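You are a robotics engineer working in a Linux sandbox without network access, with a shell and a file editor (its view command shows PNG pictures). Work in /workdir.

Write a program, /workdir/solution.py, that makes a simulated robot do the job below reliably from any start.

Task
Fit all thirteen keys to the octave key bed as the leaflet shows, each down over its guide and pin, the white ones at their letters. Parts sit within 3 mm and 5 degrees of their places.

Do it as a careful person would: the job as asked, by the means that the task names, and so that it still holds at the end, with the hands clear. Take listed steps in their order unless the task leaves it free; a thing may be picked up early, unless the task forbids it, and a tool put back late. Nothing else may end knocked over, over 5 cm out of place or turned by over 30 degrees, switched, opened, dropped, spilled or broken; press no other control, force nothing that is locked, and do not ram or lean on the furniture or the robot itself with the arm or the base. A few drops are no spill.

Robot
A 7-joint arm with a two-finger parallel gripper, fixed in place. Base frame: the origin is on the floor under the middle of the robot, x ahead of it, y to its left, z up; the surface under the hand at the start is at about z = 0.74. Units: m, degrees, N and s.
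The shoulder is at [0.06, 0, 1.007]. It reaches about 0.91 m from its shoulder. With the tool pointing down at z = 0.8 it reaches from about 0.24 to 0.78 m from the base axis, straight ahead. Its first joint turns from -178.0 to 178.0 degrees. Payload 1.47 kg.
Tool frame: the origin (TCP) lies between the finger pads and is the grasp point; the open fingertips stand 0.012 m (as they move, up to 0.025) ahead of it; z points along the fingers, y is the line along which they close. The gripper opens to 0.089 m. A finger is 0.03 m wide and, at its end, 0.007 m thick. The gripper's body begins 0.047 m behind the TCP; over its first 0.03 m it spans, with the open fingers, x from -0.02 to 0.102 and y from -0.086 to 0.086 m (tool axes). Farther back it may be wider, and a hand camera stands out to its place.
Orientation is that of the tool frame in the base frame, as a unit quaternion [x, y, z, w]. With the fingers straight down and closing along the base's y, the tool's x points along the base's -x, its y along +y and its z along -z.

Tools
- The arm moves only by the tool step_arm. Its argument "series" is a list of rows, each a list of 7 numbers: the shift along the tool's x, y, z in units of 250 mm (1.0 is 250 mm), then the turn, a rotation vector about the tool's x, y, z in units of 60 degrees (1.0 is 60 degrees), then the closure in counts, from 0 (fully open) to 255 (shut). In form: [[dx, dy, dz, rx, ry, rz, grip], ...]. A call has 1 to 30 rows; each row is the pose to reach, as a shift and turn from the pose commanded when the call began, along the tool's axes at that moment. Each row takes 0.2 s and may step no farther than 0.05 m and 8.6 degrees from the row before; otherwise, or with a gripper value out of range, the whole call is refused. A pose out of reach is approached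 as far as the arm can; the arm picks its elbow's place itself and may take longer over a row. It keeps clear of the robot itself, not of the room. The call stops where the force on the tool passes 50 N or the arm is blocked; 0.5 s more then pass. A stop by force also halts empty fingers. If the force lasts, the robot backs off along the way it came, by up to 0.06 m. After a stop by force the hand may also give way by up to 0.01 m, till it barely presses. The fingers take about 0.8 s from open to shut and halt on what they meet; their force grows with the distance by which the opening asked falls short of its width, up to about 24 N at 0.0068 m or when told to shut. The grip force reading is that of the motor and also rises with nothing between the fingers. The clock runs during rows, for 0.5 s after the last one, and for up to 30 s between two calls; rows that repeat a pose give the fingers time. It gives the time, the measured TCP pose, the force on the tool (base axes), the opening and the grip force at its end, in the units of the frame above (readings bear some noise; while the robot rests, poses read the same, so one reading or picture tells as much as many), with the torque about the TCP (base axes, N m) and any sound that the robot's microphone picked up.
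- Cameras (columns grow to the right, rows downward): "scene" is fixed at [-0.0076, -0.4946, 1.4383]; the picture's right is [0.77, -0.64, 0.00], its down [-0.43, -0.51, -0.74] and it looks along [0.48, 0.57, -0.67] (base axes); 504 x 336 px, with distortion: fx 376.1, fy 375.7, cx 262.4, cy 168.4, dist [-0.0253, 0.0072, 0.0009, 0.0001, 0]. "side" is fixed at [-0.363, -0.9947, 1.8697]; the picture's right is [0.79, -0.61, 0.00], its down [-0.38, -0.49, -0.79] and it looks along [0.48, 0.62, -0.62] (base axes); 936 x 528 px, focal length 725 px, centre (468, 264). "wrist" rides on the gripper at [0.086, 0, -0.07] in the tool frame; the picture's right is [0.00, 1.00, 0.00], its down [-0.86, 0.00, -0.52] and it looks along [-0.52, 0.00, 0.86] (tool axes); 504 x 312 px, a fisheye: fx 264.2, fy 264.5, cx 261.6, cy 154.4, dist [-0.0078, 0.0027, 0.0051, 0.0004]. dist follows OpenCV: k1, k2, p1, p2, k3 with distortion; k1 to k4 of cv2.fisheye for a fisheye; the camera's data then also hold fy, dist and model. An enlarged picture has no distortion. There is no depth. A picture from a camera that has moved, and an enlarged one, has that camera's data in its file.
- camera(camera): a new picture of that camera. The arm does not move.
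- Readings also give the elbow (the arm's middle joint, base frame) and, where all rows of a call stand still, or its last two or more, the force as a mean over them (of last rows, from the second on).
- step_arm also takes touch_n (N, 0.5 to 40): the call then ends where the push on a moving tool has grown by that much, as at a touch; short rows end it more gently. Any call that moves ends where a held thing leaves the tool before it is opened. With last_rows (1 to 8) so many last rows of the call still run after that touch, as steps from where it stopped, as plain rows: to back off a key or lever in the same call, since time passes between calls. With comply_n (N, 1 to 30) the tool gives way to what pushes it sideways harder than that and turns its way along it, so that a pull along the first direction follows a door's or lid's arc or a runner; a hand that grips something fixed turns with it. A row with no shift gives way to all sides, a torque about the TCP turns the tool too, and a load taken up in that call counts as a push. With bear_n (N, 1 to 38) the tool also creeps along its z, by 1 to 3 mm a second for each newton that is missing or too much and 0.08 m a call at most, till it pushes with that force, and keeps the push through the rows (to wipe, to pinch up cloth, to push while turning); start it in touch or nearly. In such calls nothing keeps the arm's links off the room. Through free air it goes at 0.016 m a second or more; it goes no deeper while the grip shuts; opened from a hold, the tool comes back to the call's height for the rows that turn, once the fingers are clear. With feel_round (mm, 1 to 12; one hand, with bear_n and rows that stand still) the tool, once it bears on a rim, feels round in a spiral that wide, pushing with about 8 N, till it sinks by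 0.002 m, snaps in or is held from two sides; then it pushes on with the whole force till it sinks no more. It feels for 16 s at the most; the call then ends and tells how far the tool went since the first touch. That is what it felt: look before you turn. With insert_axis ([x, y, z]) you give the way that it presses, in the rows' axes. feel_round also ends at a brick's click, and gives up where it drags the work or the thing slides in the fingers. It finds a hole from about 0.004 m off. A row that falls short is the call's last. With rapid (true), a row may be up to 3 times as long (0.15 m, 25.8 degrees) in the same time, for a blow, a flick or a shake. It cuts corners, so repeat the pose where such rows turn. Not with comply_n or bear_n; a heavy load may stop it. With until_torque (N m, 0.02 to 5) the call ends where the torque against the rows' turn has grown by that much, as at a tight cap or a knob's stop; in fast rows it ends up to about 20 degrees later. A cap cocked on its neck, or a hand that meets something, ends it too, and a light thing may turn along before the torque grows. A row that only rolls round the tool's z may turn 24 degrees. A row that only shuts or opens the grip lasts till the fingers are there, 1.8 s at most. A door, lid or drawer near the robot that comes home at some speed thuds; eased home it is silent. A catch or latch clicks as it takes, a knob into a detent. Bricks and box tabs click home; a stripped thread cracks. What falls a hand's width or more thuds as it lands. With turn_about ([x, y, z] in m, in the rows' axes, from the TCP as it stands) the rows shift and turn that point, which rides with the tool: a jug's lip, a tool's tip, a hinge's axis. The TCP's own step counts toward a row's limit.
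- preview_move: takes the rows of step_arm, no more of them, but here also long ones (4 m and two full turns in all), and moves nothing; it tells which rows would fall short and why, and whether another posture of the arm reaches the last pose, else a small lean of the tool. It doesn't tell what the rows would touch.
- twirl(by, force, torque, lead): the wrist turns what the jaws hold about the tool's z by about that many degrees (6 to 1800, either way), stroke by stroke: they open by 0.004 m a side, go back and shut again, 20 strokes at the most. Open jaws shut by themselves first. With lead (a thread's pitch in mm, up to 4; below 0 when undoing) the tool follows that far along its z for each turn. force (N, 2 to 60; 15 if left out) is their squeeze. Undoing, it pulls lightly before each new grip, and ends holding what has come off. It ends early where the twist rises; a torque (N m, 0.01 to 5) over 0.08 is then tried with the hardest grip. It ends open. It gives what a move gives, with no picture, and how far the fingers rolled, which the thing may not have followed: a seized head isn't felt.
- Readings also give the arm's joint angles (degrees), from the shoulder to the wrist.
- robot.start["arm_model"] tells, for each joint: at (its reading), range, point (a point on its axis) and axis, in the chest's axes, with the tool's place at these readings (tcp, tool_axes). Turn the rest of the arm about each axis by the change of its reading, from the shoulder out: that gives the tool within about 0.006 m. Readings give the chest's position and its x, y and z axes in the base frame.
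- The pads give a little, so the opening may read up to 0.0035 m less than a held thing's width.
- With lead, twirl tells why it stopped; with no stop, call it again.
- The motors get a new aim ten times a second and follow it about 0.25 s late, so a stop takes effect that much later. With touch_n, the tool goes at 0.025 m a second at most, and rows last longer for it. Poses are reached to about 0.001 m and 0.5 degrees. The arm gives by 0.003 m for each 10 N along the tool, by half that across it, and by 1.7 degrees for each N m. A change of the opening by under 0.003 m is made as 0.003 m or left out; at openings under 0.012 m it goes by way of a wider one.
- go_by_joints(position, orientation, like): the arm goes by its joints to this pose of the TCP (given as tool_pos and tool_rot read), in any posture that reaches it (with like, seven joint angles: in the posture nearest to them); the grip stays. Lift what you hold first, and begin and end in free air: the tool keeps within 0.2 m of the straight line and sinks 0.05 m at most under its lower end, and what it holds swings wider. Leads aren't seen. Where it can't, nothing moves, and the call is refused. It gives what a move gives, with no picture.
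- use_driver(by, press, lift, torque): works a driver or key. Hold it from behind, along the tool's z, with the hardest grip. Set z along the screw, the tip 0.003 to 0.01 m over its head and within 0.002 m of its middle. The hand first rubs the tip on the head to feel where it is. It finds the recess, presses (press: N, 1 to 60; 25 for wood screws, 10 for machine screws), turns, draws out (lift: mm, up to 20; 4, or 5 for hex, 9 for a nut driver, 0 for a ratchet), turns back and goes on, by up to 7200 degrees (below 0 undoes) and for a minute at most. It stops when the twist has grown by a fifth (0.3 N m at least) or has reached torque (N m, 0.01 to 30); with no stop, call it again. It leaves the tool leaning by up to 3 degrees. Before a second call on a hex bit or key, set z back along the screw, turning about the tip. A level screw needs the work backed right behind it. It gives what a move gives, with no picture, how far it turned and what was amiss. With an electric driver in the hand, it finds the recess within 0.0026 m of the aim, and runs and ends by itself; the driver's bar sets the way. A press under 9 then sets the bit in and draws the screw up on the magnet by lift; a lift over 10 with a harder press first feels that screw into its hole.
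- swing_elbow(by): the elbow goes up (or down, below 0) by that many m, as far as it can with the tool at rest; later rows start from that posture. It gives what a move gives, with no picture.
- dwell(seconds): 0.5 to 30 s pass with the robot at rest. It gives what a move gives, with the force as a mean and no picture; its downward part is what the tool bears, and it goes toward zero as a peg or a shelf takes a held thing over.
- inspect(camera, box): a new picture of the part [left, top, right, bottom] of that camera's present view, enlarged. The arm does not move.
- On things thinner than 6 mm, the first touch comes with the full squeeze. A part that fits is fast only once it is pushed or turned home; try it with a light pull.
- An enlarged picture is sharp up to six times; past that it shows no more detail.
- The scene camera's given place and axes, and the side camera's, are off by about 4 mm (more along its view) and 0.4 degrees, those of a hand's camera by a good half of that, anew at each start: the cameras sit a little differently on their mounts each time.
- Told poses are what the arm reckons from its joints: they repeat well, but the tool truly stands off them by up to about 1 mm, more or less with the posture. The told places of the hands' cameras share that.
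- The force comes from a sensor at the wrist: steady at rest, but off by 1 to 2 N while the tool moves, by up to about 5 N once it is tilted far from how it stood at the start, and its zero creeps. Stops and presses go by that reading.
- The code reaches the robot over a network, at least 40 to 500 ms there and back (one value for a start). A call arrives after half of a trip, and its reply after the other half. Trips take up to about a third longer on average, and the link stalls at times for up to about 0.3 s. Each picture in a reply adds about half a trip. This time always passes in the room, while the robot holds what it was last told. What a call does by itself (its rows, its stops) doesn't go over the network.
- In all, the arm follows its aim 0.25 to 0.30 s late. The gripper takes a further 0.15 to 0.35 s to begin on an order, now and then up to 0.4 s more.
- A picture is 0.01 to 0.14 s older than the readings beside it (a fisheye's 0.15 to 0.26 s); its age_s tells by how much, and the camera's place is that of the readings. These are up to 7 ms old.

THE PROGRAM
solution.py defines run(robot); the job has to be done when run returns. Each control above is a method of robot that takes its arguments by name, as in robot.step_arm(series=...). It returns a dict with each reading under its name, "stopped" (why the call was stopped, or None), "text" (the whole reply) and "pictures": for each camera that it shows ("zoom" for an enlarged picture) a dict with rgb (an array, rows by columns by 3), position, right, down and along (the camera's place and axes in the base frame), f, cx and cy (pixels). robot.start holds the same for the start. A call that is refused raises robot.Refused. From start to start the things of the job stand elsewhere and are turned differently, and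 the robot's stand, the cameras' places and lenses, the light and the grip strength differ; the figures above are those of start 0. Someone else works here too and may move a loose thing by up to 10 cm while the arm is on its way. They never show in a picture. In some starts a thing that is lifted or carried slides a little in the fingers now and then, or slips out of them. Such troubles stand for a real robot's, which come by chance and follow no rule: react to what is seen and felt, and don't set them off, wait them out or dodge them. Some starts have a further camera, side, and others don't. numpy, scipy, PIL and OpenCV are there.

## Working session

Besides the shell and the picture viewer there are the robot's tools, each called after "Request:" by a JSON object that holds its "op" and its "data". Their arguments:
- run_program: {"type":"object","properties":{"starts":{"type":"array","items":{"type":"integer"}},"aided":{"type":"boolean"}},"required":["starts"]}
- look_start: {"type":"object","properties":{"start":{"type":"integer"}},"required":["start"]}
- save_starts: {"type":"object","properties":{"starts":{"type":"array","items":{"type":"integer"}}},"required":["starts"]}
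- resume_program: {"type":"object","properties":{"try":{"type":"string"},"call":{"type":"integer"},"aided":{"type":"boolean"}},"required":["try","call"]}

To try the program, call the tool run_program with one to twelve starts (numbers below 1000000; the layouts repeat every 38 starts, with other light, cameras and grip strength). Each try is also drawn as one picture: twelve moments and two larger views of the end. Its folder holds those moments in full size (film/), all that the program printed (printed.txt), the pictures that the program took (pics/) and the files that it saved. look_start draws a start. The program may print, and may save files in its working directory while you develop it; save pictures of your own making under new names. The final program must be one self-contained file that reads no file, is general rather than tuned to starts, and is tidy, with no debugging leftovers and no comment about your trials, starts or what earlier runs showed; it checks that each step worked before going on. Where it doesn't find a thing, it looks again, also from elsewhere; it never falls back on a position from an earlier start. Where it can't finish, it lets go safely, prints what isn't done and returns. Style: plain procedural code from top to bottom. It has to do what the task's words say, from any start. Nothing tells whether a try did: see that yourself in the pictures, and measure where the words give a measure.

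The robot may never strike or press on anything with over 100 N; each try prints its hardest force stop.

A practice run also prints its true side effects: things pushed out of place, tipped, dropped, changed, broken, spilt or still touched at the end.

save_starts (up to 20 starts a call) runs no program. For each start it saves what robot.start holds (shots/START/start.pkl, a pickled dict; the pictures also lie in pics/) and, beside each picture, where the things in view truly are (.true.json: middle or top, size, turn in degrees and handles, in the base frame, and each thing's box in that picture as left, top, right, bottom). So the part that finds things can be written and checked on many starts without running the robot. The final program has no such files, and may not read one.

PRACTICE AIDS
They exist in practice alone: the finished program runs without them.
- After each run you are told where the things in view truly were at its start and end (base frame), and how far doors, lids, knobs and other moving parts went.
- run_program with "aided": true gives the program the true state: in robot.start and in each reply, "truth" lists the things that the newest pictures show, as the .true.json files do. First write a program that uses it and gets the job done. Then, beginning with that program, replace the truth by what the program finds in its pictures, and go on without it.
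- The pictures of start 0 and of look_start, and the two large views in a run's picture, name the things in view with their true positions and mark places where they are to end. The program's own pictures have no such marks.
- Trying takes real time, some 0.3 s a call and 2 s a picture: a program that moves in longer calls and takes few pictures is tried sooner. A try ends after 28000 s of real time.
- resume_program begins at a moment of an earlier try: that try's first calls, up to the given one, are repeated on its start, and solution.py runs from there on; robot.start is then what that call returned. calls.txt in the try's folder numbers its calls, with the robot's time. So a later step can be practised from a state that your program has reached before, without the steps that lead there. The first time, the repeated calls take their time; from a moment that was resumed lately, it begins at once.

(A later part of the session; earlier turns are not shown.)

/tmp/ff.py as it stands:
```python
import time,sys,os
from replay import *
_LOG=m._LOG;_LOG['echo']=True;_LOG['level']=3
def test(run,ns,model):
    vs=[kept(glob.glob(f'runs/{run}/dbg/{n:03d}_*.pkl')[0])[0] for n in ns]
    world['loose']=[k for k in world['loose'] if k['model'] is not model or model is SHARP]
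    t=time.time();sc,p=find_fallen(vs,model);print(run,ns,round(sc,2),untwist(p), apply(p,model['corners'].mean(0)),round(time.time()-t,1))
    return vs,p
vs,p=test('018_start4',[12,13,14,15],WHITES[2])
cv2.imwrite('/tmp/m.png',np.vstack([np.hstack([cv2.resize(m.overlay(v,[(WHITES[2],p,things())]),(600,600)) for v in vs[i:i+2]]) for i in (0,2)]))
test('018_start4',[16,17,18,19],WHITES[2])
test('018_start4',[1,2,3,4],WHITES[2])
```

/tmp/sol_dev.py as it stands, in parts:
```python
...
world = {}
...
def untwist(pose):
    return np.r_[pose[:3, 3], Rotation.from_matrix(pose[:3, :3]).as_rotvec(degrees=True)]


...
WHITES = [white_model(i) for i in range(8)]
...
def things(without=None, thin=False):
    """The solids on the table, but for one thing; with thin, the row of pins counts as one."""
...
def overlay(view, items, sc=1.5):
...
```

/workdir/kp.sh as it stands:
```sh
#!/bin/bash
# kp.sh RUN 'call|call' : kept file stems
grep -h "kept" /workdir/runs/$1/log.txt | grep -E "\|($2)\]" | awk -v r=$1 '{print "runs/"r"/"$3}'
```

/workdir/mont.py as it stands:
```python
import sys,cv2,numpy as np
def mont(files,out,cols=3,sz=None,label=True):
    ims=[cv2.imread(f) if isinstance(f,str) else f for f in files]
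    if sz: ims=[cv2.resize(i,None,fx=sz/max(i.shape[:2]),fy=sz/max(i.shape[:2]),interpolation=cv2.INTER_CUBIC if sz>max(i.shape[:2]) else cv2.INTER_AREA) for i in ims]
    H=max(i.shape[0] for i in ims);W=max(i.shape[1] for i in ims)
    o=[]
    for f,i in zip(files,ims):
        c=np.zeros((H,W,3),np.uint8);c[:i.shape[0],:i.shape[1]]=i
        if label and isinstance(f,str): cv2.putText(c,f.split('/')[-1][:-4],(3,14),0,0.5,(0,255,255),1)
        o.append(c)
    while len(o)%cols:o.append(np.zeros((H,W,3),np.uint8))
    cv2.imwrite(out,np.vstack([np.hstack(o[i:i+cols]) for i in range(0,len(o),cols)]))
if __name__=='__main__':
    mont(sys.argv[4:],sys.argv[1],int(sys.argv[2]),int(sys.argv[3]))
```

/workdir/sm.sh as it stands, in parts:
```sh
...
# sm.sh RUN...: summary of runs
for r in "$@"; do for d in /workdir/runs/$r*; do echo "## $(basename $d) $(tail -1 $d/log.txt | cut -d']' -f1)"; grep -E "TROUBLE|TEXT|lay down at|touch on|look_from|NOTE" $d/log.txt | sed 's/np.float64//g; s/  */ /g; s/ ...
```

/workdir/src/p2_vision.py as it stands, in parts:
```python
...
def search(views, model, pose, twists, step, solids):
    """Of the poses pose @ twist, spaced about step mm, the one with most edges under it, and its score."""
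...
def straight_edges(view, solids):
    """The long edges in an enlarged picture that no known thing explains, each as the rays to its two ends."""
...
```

```bash
cd /workdir && f(){ grep -E "\|($2)\]" runs/$1/log.txt | grep -v -e '] follow.*op [0-9.]* $' -e '] bar' -e '] kept' -e ']   miss' -e '] travel' | sed 's/np.float64//g; s/  */ /g; s/\[ /[/g' | cut -c1-${3:-200}; echo; }; f 021_start1 '38[0-9]|39[0-9]' 170;  f 021_start1 '4[45][0-9]|46[0-9]' 170 | tail -22; python3 mont.py /tmp/m.png 3 600 $(./kp.sh 021_start1 '38[5-9]|39[0-9]|422' | sed 's/$/.jpg/' | tail -3) $(./kp.sh 021_start3 '411|414|418' | sed 's/$/.jpg/' | tail -3)
```

```text
[676.3|380] key 36.10 [-0.9 0. ] -0.10 is [0.13 0.73 37.72 -0.2 0.73 36.83] W [0.5 -0.49 1.8 0.2 0.05 -0.03] 
[678.0|381] key 36.10 [-0.45 -0.78] -0.10 is [0.77 -0.93 37.21 0.44 -0.93 36.92] W [0.47 -0.56 0.96 0.11 0. -0.03] 
[679.7|382] key 36.10 [-0.53 -1.62] -0.10 is [0.76 -0.79 37.21 0.42 -0.79 36.92] W [0.41 -0.39 0.53 0.1 0.03 -0.02] 
[681.4|383] key 33.90 [-0.44 -1.69] -0.10 is [0.35 -0.44 37.09 0.11 -0.44 36.71] W [1.18 -1.39 5.87 0.05 0.05 -0.02] 
[683.0|384] key 33.90 [0.53 -1.62] -0.10 is [0.35 -0.44 37.09 0.11 -0.44 36.71] W [0.92 -0.03 5.5 0.11 0.04 -0. ] 
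[684.7|385] key 33.90 [1.38 -1. ] -0.10 is [1.49 -0.37 36.87 0.3 -0.36 36.75] W [0.23 -1.6 6.03 -0.02 0.09 0.01] 
[686.4|386] key 33.90 [1.38 -1. ] -0.80 is [1.41 -0.06 37.07 -0.86 -0.04 36.94] W [1.72 -1.34 5.93 0.14 0.03 0.03] 
[688.0|387] key 33.90 [1.7 0. ] -0.80 is [1.48 0.52 37.07 -0.8 0.54 36.94] W [1.52 -2.42 6.21 0.14 0.05 -0.01] 
[689.7|388] key 33.90 [1.38 1. ] -0.80 is [1.7 1.51 37.07 -0.82 1.54 36.94] W [1.55 -2.5 6.15 0.14 0.05 -0.04] 
[691.4|389] key 33.90 [0.53 1.62] -0.80 is [1.3 2.21 37.35 -0.39 2.23 37.14] W [1.62 -1.87 5.99 0.14 0.05 -0.09] 
[693.0|390] key 33.90 [-0.53 1.62] -0.80 is [0.84 2.43 37.38 -0.34 2.44 37.01] W [2.51 -1.59 5.92 0.18 0.02 -0.12] 
[694.7|391] key 33.90 [-1.38 1. ] -0.80 is [-0.15 2.64 37.57 -0.4 2.64 37.1 ] W [1.81 -1.62 6.24 0.09 0.02 -0.08] 
[696.3|392] key 33.90 [-1.7 0. ] -0.80 is [-0.98 2.44 37.77 -0.47 2.44 37.06] W [2. 0.55 4.91 0.16 0.01 -0.08] 
[698.0|393] key 33.90 [-1.38 -1. ] -0.80 is [-1.54 0.91 37.26 -0.68 0.91 36.79] W [1.77 0.79 5.07 0.1 0.06 -0.03] 
[699.9|395] in hand high C 0.53 66 [-0.22 -0.19 0.02 -0. 0. -0.05] free 0.69 [0.03 -0.42 1.86 2.55 0.02 -0.08]
[699.9|395] SLID 0.72 [-0.19 -1.12 1.92 2.7 0.01 -0.13]
[699.9|395] hole 0.50
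[699.9|395] bed from here 0.78 36 [-0.15 -0.44 -0.33 0.02 0. 0.06] aim [0.48 0.24 0.21 0.17 -0.2 -0.11]
[703.1|396] key 50.00 [0. 0.] 0.80 is [0.28 0.24 50.93 0.79 0.24 50.78] W [0.35 -0.17 -0.25 0.03 0.07 -0. ] 
[705.0|397] key 47.10 [0. 0.] 0.80 is [0.26 -0.26 47.53 0.77 -0.26 47.38] W [-0.18 0.19 0.33 -0.02 -0.04 -0.01] 
[706.6|398] key 44.90 [-0.04 0.04] 0.80 is [0.32 -0.18 45.43 0.83 -0.18 45.28] W [-0.1 0.15 0.31 -0.04 -0.03 0. ] 
[708.3|399] key 42.70 [-0.06 0.07] 0.80 is [0.41 -0.38 43.22 0.92 -0.38 43.08] W [-0.21 0.16 0.17 -0.03 -0.03 0. ] 

[796.8|452] bed from here 0.95 60 [-0.09 -0.6 -0.29 0.01 0. 0.05] aim [-0.04 -0.46 0.08 0.03 0.16 -0.17]
[799.4|454] in hand high C 0.88 56 [-0. -0.06 -0.01 -0.01 0. 0.01] free 0.87 [0. 0.2 -0.09 -0.32 -0.01 -0.01]
[799.4|454] hole 0.50
[799.4|454] bed from here 1.00 35 [-0.25 -0.4 -0.22 0.01 -0. 0.05] aim [-0.09 0.51 -0.59 0.06 0.17 0.03]
[802.2|455] key 50.00 [0. 0.] 0.80 is [0.77 -0.14 49.94 0.77 -0.14 49.83] W [0.22 0.09 -0.32 -0.04 0.01 0.02] 
[803.8|456] key 50.00 [0. 0.] 0.80 is [0.69 -0.08 49.94 0.7 -0.08 49.83] W [0.2 0.08 -0.28 -0.05 0.02 0.02] 
[805.7|457] key 47.10 [0. 0.] 0.80 is [-0.03 -0.12 47.64 1.08 -0.11 47.53] W [0.08 -0.13 -0.17 0.01 0. -0. ] 
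[807.4|458] key 44.90 [0.02 -0.03] 0.80 is [-0.26 -0.07 45.14 0.85 -0.07 45.03] W [-0.02 -0.04 0.08 -0.01 -0.01 0. ] 
[809.1|459] key 42.70 [0.01 -0.03] 0.80 is [-0.24 0.02 44.56 0.87 0.02 43.61] W [0.26 -2.29 2.56 0.24 0.02 -0. ] 
[810.8|460] key 42.70 [0.45 -0.78] 0.80 is [0.22 -0.39 43.94 0.48 -0.39 43.83] W [-0.42 -2.79 3.19 0.32 0.03 0.05] 
[812.4|461] key 42.70 [-0.45 -0.78] 0.80 is [-0.32 -0.76 42.44 1.13 -0.75 42.33] W [0.31 -0.25 -0.07 0.03 0.03 -0.02] 
[814.1|462] key 40.50 [-0.39 -0.83] 0.80 is [-0.54 -0.71 40.34 0.9 -0.71 40.23] W [0.35 -0.08 -0.14 0.03 0.02 -0.02] 
[815.8|463] key 38.30 [-0.32 -0.85] 0.80 is [-0.37 -0.98 38.14 1.07 -0.97 38.03] W [0.32 -0.14 -0.01 0.02 0.04 -0.01] 
[817.5|464] key 36.10 [-0.25 -0.88] -0.10 is [-0.18 -0.78 36.07 -0.17 -0.78 36.05] W [0.63 -0.06 -0.26 -0.02 0.01 -0.06] 
[819.1|465] key 33.90 [-0.13 -0.89] -0.10 is [-0.26 -0.72 33.57 -0.26 -0.72 33.55] W [0.54 -0.04 -0.07 -0.01 0.01 -0.04] 
[820.8|466] key 31.70 [-0.02 -0.89] -0.10 is [-0.43 -0.53 31.74 -0.17 -0.53 31.63] W [0.41 -0.16 0.13 0.03 0. -0.02] 
[822.7|467] key 29.00 [0.06 -0.93] -0.10 is [-0.38 -0.66 29.03 -0.12 -0.66 29.17] W [0.6 -0.3 0.28 0.04 0.05 -0.01] 
[822.7|468] in hand high C 0.96 56 [-0.02 0.03 -0.01 -0.01 0.01 0.01] free 0.93 [-0.09 0.56 0.68 0.23 0. 0.1 ]
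[822.7|468] hole 0.50
[822.7|468] bed from here 1.00 23 [-0.41 -0.1 0.06 0. -0. 0.03] aim [0.52 -0.03 -0.31 -0.01 0.03 -0.13]
[822.7|468] before letting go [-0.11 -0.63 29.08 0.1 -0.63 29. ]
```

View /tmp/m.png

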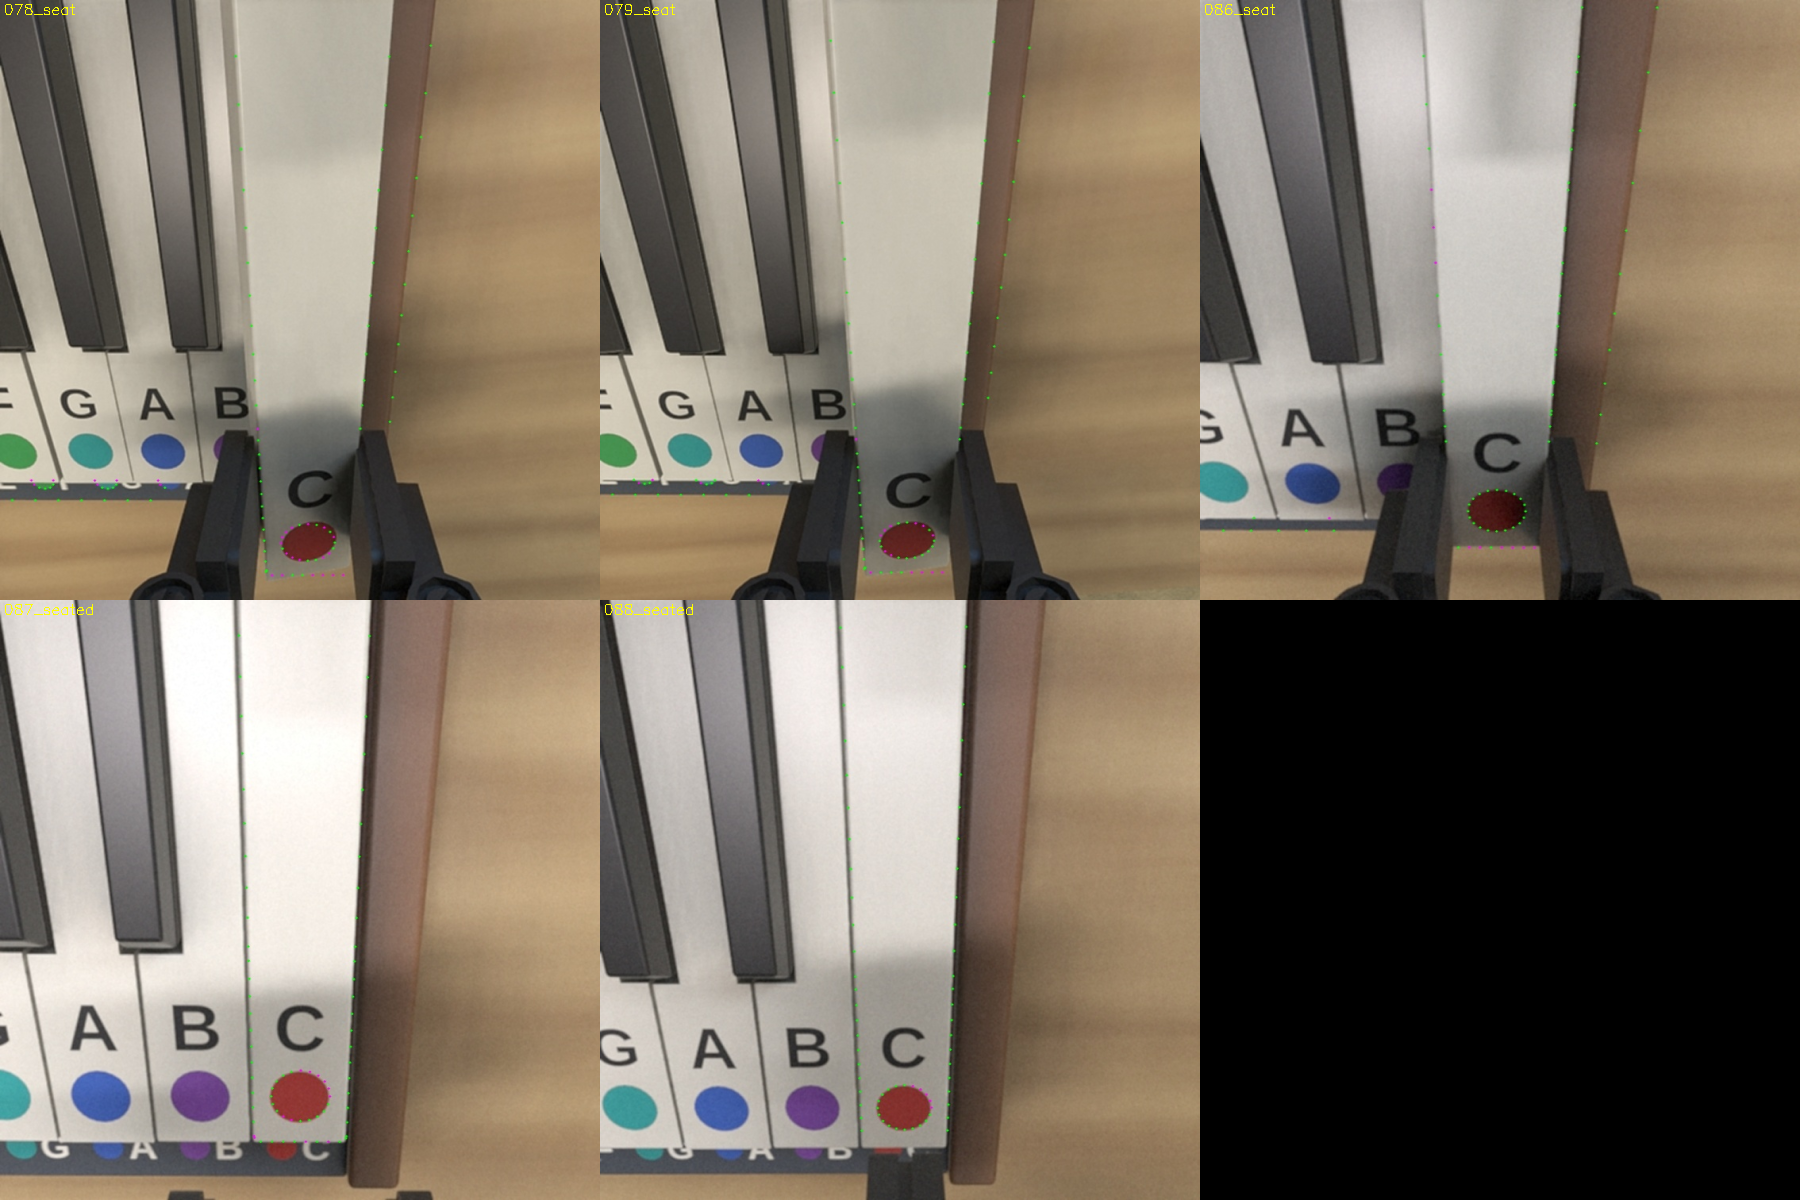

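```bash
cd /workdir && grep -h gripped runs/021*/log.txt runs/01[34]*/log.txt | awk '{print $4, $3}' | sort | uniq -c | awk '{printf "%s:%s x%s; ", $2,$3,$1}'; echo; f(){ grep -E "\|($2)\]" runs/$1/log.txt | grep -v -e '] follow.*op [0-9.]* $' -e '] bar' -e '] kept' -e ']   miss' -e '] travel' | sed 's/np.float64//g; s/  */ /g; s/\[ /[/g' | cut -c1-${3:-200}; echo; }; f 021_start12 '33[5-9]|34[0-9]' | tail -12;  f 021_start12 '4[3-5][0-9]' | grep -v "] key"| head; f 021_start22 '16[5-9]|17[0-9]|18[0-9]|19[0-4]' | grep -v "] key"; f 021_start37 '19[0-9]|20[0-5]' 330; grep -h "] seated" runs/021*/log.txt | sed 's/  */ /g; s/\[ /[/g' | python3 -c "
import sys,re,numpy as np
R={}
for l in sys.stdin:
    m=re.search(r'seated (.*?) \[([0-9.]+), ([0-9.]+)\] (\d+) \[(.*?)\]',l)
    R.setdefault((('sharp' if 'sharp' in m[1] else m[1] if m[1]=='high C' else 'white'), int(m[4])>100),[]).append(np.r_[float(m[2]),float(m[3]),np.array(m[5].split(),float)])
np.set_printoptions(precision=2,suppress=True,linewidth=150)
for k,v in R.items(): print(k,len(v));print(np.percentile(v,[0,10,50,90,100],axis=0))
"
```

```text
11.50:11.50 x51; 11.50:11.60 x30; 11.50:11.70 x16; 12.95:12.70 x1; 12.95:12.80 x1; 12.95:12.90 x1; 22.60:0.00 x6; 22.60:22.30 x9; 22.60:22.40 x49; 22.60:22.60 x2; 22.60:22.70 x21; 22.60:22.80 x19; 22.60:22.90 x30; 22.60:24.40 x8; 
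[568.9|339] key 31.70 [0.31 0.11] -0.10 is [0.87 0.54 31.97 -0.11 0.54 31.91] W [0.66 0.04 -0.26 -0.03 -0. 0.01] 
[570.5|340] key 28.50 [0.44 0.12] -0.10 is [0.87 0.41 28.57 -0.1 0.4 28.51] W [0.51 0.21 -0.06 -0.05 0.02 0.01] 
[570.5|341] in hand G 0.99 69 [-0.05 -0.07 -0.03 0.02 -0. 0.06] free 0.99 [0.02 -0.52 -0.66 -0.17 -0. -0.02]
[570.5|341] hole 0.50
[570.5|341] bed from here 0.87 55 [0.07 0.14 -0.07 0.01 -0.01 -0.07] aim [0.1 -0.34 0.09 0. -0.02 0.16]
[570.5|341] before letting go [0.28 -0.17 28.43 -0.49 -0.17 28.43]
[573.7|344] seated G [0.98, 1.0] 92 [-0.24 0.35 2.27 0.88 -0.27 -0. ]
[573.7|344] NOTE press G
[579.1|348] seated G [0.99, 0.99] 75 [-0.38 0.24 2.6 1.04 -0.28 -0.02]
[579.1|348] ===== A
[579.1|348] grip A 0.00 [-0. -48. 36.9 127.28 127.28 0. ] 32.60

[738.9|450] in hand high C 0.54 69 [0.07 0.1 0.01 -0. 0.01 -0.44] free 0.69 [-0.28 0.18 2.05 2.03 0. 0.38]
[738.9|450] SLID 0.76 [-0.2 0.81 2.18 1.79 0.01 -0.02]
[738.9|450] hole 0.50
[738.9|450] bed from here 0.68 28 [-0.31 1.94 -0.01 0. -0. -0.08] aim [0.16 -0.36 0.38 -0.19 -0.08 -0. ]

[323.3|167] seated G sharp [0.87, 0.85] 105 [0.01 -0.47 -0.91 -0.15 1.57 -0.45]
[323.3|167] ===== A sharp
[323.3|167] grip sharp 0.00 [-0. -18. 38.17 127.28 127.28 0. ] 21.50
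[327.0|169] confirm sharp [array([0.7, 1. ]), array([0.55, 0. ])] [0.87 -1.15 -0.18 0.03 0.02 0.34]
[329.4|170] posture [-8.8 -33.2 -27.1 162.6 -19.4 49.3 -40.5] [-33.97 -30.17 0. 163.21 -0.19 46.97 -55.29] [-32.7, -29.9, -1.6, 163.1, -1.1, 46.9, -54.6] dev 4.07 [-0.88 0.04 0.16 -0.02 0.04 0.15] Non
[337.1|174] gripped 11.50 11.50 27.30 [-0.01 0.06 0.36 -0.14 -0.05 0.04]
[343.5|178] in hand sharp 0.57 98 [0.19 0.86 -0.01 -0.01 0.02 0.01] free 0.80 [0.13 -1.94 -2.59 -2.41 0.06 -0. ]
[343.5|178] SLID 0.84 [0.09 -3.26 2.05 -9.33 -0.06 -0.35]
[343.5|178] hole 1.00
[343.5|178] bed from here 0.93 195 [0.3 0.41 -0.12 0.02 0.02 -0.04] aim [0.12 -0.03 -0.08 0.23 -0.02 -0.04]
[343.5|178] TROUBLE the key sits badly in the fingers
[343.5|178] lay down at 0 [370.05 -129.52 739.42 0. 0. 112.33]
[351.2|180] in hand sharp 0.61 80 [0. 0.51 0. 0. 0.05 -0.18] free 0.77 [-0.11 0.2 1.48 1.21 0.03 0.18]
[351.2|180] SLID 0.87 [0.26 3.06 -4.32 7.57 0.09 0.36]
[358.1|182] follow 10 {'touch_n': 6} miss [-0.71 -0.55 -6.99 0.28 0.54 0.06] q [-43.6, 1.5, 23.3, 152.2, -4.7, 27.9, 141.6] F [0.1, 0.2, 0.4] [-0.01, 0.0, 0.02] op 0.01 stopped in row 10: the force on
[358.1|182] laid [0.79 -0.47 -1.87]
[362.0|184] ===== A sharp
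[362.0|184] grip sharp 0.00 [-0. -18. 38.17 127.28 127.28 0. ] 21.50
[363.6|186] confirm sharp [array([0.85, 1. ]), array([0.62, 0. ])] [-0.06 0.4 -0.41 -0.01 0.02 -0.13]
[372.1|190] gripped 11.50 11.50 27.70 [-0.61 -1.02 0.18 0.14 0.39 -0.06]
[381.4|194] in hand sharp 0.28 99 [0.11 0.39 -0. -0. -0.02 -0.18] free 0.30 [-0.01 -1.55 -1.49 -2.67 -0.06 -0.09]
[381.4|194] SLID 0.84 [-0.57 -14.17 -20.23 -33.48 0.14 0.7 ]
[381.4|194] hole 0.47
[381.4|194] bed from here 0.91 193 [0.29 0.37 -0.02 0.02 0.02 -0.03] aim [1.5 0.13 1.01 -0.21 -0.16 -0.2 ]
[381.4|194] TROUBLE the key sits badly in the fingers
[381.4|194] lay down at 0 [370.05 -129.52 739.42 0. 0. 112.33]

[307.5|191] seated A sharp [0.86, 0.87] 110 [0.12 -0.41 -0.95 -0.26 0.24 0.16]
[307.5|191] ===== low C
[307.5|191] grip low C 0.00 [-0. -48. 36.9 127.28 127.28 0. ] 32.60
[311.1|193] confirm low C [array([0.99, 0.5 ])] [-0.18 0.75 0.52 -0.02 -0.04 0.08]
[314.2|196] TEXT {'out of reach, approached as far as the arm can': "row 1 (row 1: the arm would meet the robot's body; short by 0.007 m and 0.0 degrees)"}
[314.2|196] touch on the way down [-0.21 -0.1 -29.53 -0.2 -0.22 -0.14]
[315.6|197] TROUBLE the fingers met something on the way to the key
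[320.2|200] gone? F 0.83 168
[320.2|200] keys [('low C', 0.76, 302, -24, -84), ('F', 0.83, 376, -202, -100)]
[320.2|200] ===== low C
[320.2|200] grip low C 0.00 [-0. -48. 36.9 127.28 127.28 0. ] 32.60
[323.0|201] posture [5. -69.3 35.2 155.3 0.2 79.1 46.7] [58.6 -52.76 0. 152.7 -31.71 92.62 85.25] [55.0, -52.3, 2.3, 152.7, -30.3, 91.2, 83.0] dev 17.05 [0.19 -0.42 0.53 -0.1 -0.21 -0.04] None
[325.8|203] confirm low C [array([1. , 0.5])] [0.07 0.73 0.42 -0.02 -0.05 -0.1 ]
[327.9|204] posture [39.3 -78.5 -50.9 172.1 -50. 83.7 27.6] [-8.3 -56.33 0. 176.37 -0.18 60.04 -13.76] [-7.8, -56.5, -0.6, 176.5, -0.9, 60.0, -13.5] dev 22.03 [-0.21 0.51 0.08 -0.31 0.06 -0.14] None

('sharp', True) 75
[[ 0.58  0.52 -0.83 -1.24 -1.59 -0.63 -2.29 -0.68]
 [ 0.71  0.59 -0.58 -0.92 -1.15 -0.26 -0.62 -0.4 ]
 [ 0.81  0.76 -0.14 -0.39 -0.36  0.07  0.48 -0.08]
 [ 0.86  0.86  0.37  0.22  0.17  0.5   1.51  0.36]
 [ 0.9   0.9   1.    0.45  0.66  0.95  1.73  0.77]]
('white', False) 57
[[ 0.86  0.52 -0.53 -1.2  -1.16 -2.33 -0.73 -0.3 ]
 [ 0.91  0.58 -0.39 -0.73 -0.28 -0.54 -0.28 -0.13]
 [ 0.98  0.92  0.06 -0.39  0.59  0.04 -0.01  0.04]
 [ 0.99  0.99  0.39  0.03  1.47  0.35  0.16  0.22]
 [ 1.    1.    0.87  0.49  2.6   1.04  1.08  0.34]]
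('high C', False) 10
[[ 0.8   0.59 -0.36 -1.32 -0.28  0.14 -0.25 -0.18]
 [ 0.85  0.62 -0.35 -0.92  0.18  0.15 -0.16 -0.14]
 [ 0.98  0.68 -0.04  0.52  2.08  0.79 -0.02  0.05]
 [ 1.    0.94  0.26  1.9   4.96  2.06  0.08  0.14]
 [ 1.    1.    0.43  2.1   5.2   2.8   0.13  0.19]]
('white', True) 49
[[ 0.82  0.56 -1.08 -0.67  0.18 -0.38 -4.51 -0.3 ]
 [ 0.86  0.78 -0.6  -0.59  0.26 -0.07 -0.86 -0.17]
 [ 0.92  0.88  0.01 -0.43  0.55  0.06 -0.05  0.01]
 [ 0.95  0.95  0.65 -0.04  0.9   0.25  0.98  0.17]
 [ 0.97  0.97  1.36  0.12  1.26  0.43  2.51  0.34]]
('high C', True) 7
[[ 0.85  0.49 -0.56 -0.53  0.19 -0.11  0.24 -0.2 ]
 [ 0.86  0.51 -0.49 -0.51  0.2  -0.07  0.28 -0.19]
 [ 0.92  0.62 -0.31 -0.45  0.31  0.03  0.83 -0.02]
 [ 0.96  0.86  0.07 -0.26  0.44  0.07  1.24  0.05]
 [ 0.97  0.88  0.16 -0.22  0.45  0.08  1.38  0.06]]
```

```bash
cd /workdir && cat > /tmp/ff2.py <<'EOF'
exec(open('/tmp/ff.py').read().split("vs,p=test")[0])
vs,p=test('021_start9',[101,102,103,104],WHITES[7])
for v in vs: print(untwist(v['camera']), len(straight_edges(v,things())))
print([(k['model']['name'],k['pose'][:3,3]) for k in world['loose']])
cv2.imwrite('/tmp/m.png',np.vstack([np.hstack([cv2.resize(m.overlay(v,[(WHITES[7],p,things())]),(500,500)) for v in vs[i:i+2]]) for i in (0,2)]))
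EOF
python3 - < /tmp/ff2.py; cat truths.py
```

```text
line 2.25 [222.71 804.67 857.82] [173.48 823.14 785.49]
line 2.01 [218.63 800.93 865.04] [134.3  829.69 748.78]
line 1.77 [144.51 834.74 745.17] [149.52 818.68 781.22]
line 1.75 [144.01 837.4  739.34] [138.96 824.32 764.89]
line 1.44 [ 53.92 740.76 760.71] [115.9  802.26 761.59]
line 1.30 [ 52.95 741.35 755.78] [131.07 819.   756.43]
line 1.24 [215.36 798.14 870.84] [134.2  825.07 760.6 ]
line 0.98 [165.   811.9  810.01] [213.55 796.53 874.04]
fallen 32 [0.53, 0.53, 0.5, 0.5, 0.49, 0.48, 0.46, 0.43, 0.43, 0.43, 0.42, 0.42] turned [0.0, 0.0, 0.4, 0.36, 0.0, 0.35, 0.0, 0.0]
021_start9 [101, 102, 103, 104] 0.53 [ 185.45  795.44  805.89  -16.03  -87.2  -117.96] [183.92 804.55 809.16] 9.1
[ 326.38  745.16 1061.61 -165.26  -26.15   25.35] 51
[ 326.69  724.03 1055.1  -160.96   56.49   43.42] 67
[ 287.32  780.43 1081.89 -177.71   15.31   23.12] 56
[ 111.72  706.12 1054.26 -154.18  -68.8   -42.11] 74
[]
import pickle, json, numpy as np
def truth(s):
    d=pickle.load(open(f'/workdir/shots/{s}/start.pkl','rb'))
    th={}
    for c in d['pictures']:
        for x in json.load(open(f'/workdir/shots/{s}/pics/000_{c}.true.json'))['things']:
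            th[(x['name'],tuple(x['centre']))]=x
    return d,list(th.values())
```

View /tmp/m.png

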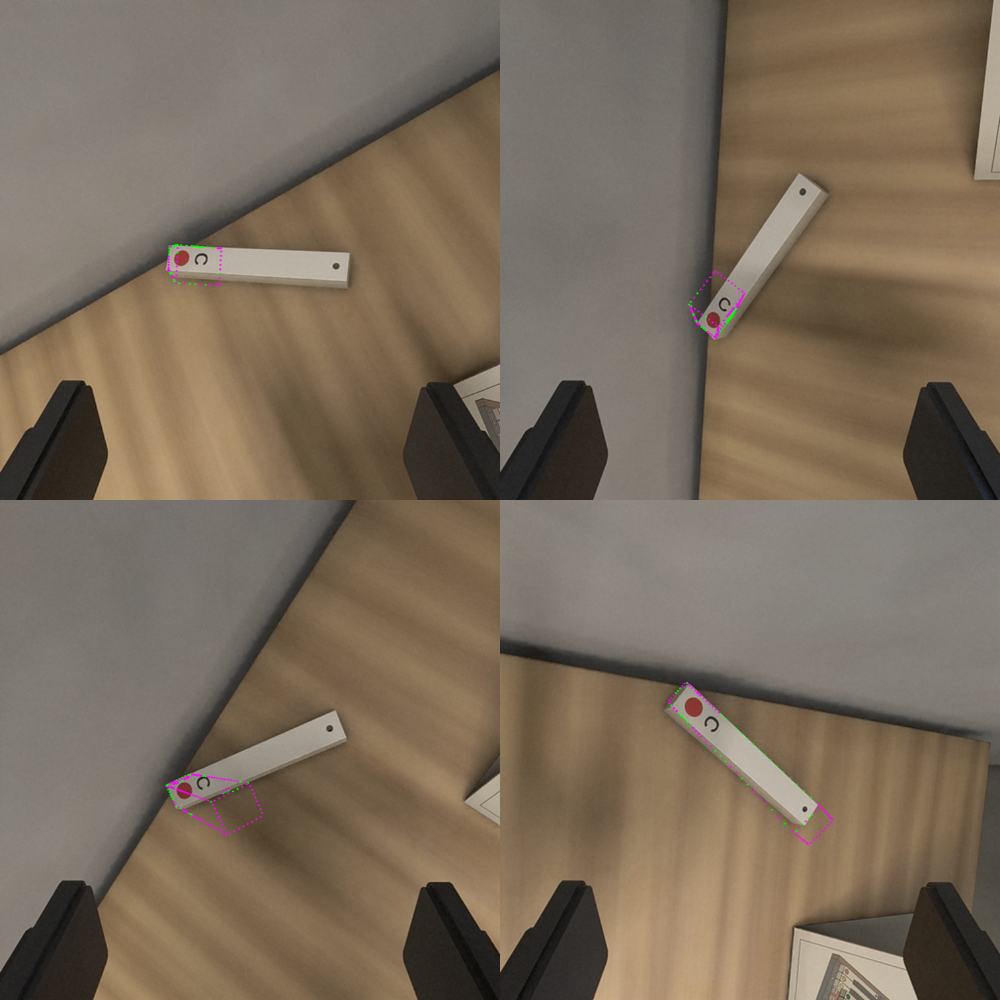

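```bash
cd /workdir && grep -h -E "\] grip |gripped" runs/021*/log.txt runs/01[34]*/log.txt | sed 's/  */ /g; s/\[ /[/g' | python3 -c "
import sys,re,numpy as np
from scipy.spatial.transform import Rotation as R
last=None
for l in sys.stdin:
    m=re.search(r'grip (.*?) ([0-9.]+) \[(.*?)\] ([0-9.]+)',l)
    if m: last=m
    elif 'gripped' in l and last:
        if float(last[2])>3:
            v=np.array(last[3].split(),float);M=R.from_rotvec(v[3:],degrees=True).as_matrix();tip=v[:3]+25.3*M[:,2]
            print(last[1],last[2],'tip',tip.round(1),'lean',round(np.degrees(np.arcsin(M[2,1]))),'pitch',round(np.degrees(np.arctan2(M[1,2],-M[2,2]))),l.split()[2])
        last=None
"
```

```text
high C 26.80 tip [ -0.  -48.   11.6] lean 14 pitch 0 24.40
sharp 10.00 tip [  0.  -18.   12.9] lean 0 pitch 0 11.50
sharp 13.00 tip [ 0.   3.  12.9] lean 0 pitch 0 11.50
B 13.00 tip [ 4.8 15.  11.5] lean 0 pitch 0 12.90
high C 26.80 tip [ -0.  -48.   11.6] lean 14 pitch 0 24.40
B 12.00 tip [ 4.8 -8.  11.5] lean 0 pitch 0 12.80
sharp 10.00 tip [  0.  -18.   12.9] lean 0 pitch 0 11.50
sharp 14.67 tip [ -0.  -18.   12.9] lean 0 pitch 20 11.50
high C 60.93 tip [  0.  -48.   16.6] lean -28 pitch -10 0.00
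high C 72.93 tip [ 0.  -8.  16.6] lean -28 pitch 10 0.00
B 11.33 tip [ -0.  -48.   11.6] lean 0 pitch -10 22.30
high C 12.00 tip [-0.  -8.  11.6] lean 0 pitch 0 22.30
B 12.00 tip [ 4.8 -8.  11.5] lean 0 pitch 0 12.70
high C 38.00 tip [ 0.  58.  11.6] lean 0 pitch -30 22.40
high C 26.80 tip [ -0.  -48.   11.6] lean 14 pitch 0 24.40
high C 26.80 tip [ -0.  -48.   11.6] lean 14 pitch 0 24.40
high C 26.80 tip [ -0.  -48.   11.6] lean 14 pitch 0 24.40
high C 26.80 tip [ -0.  -48.   11.6] lean 14 pitch 0 24.40
high C 26.80 tip [ -0.  -48.   11.6] lean 14 pitch 0 24.40
high C 26.80 tip [ -0.  -48.   11.6] lean 14 pitch 0 24.40
```

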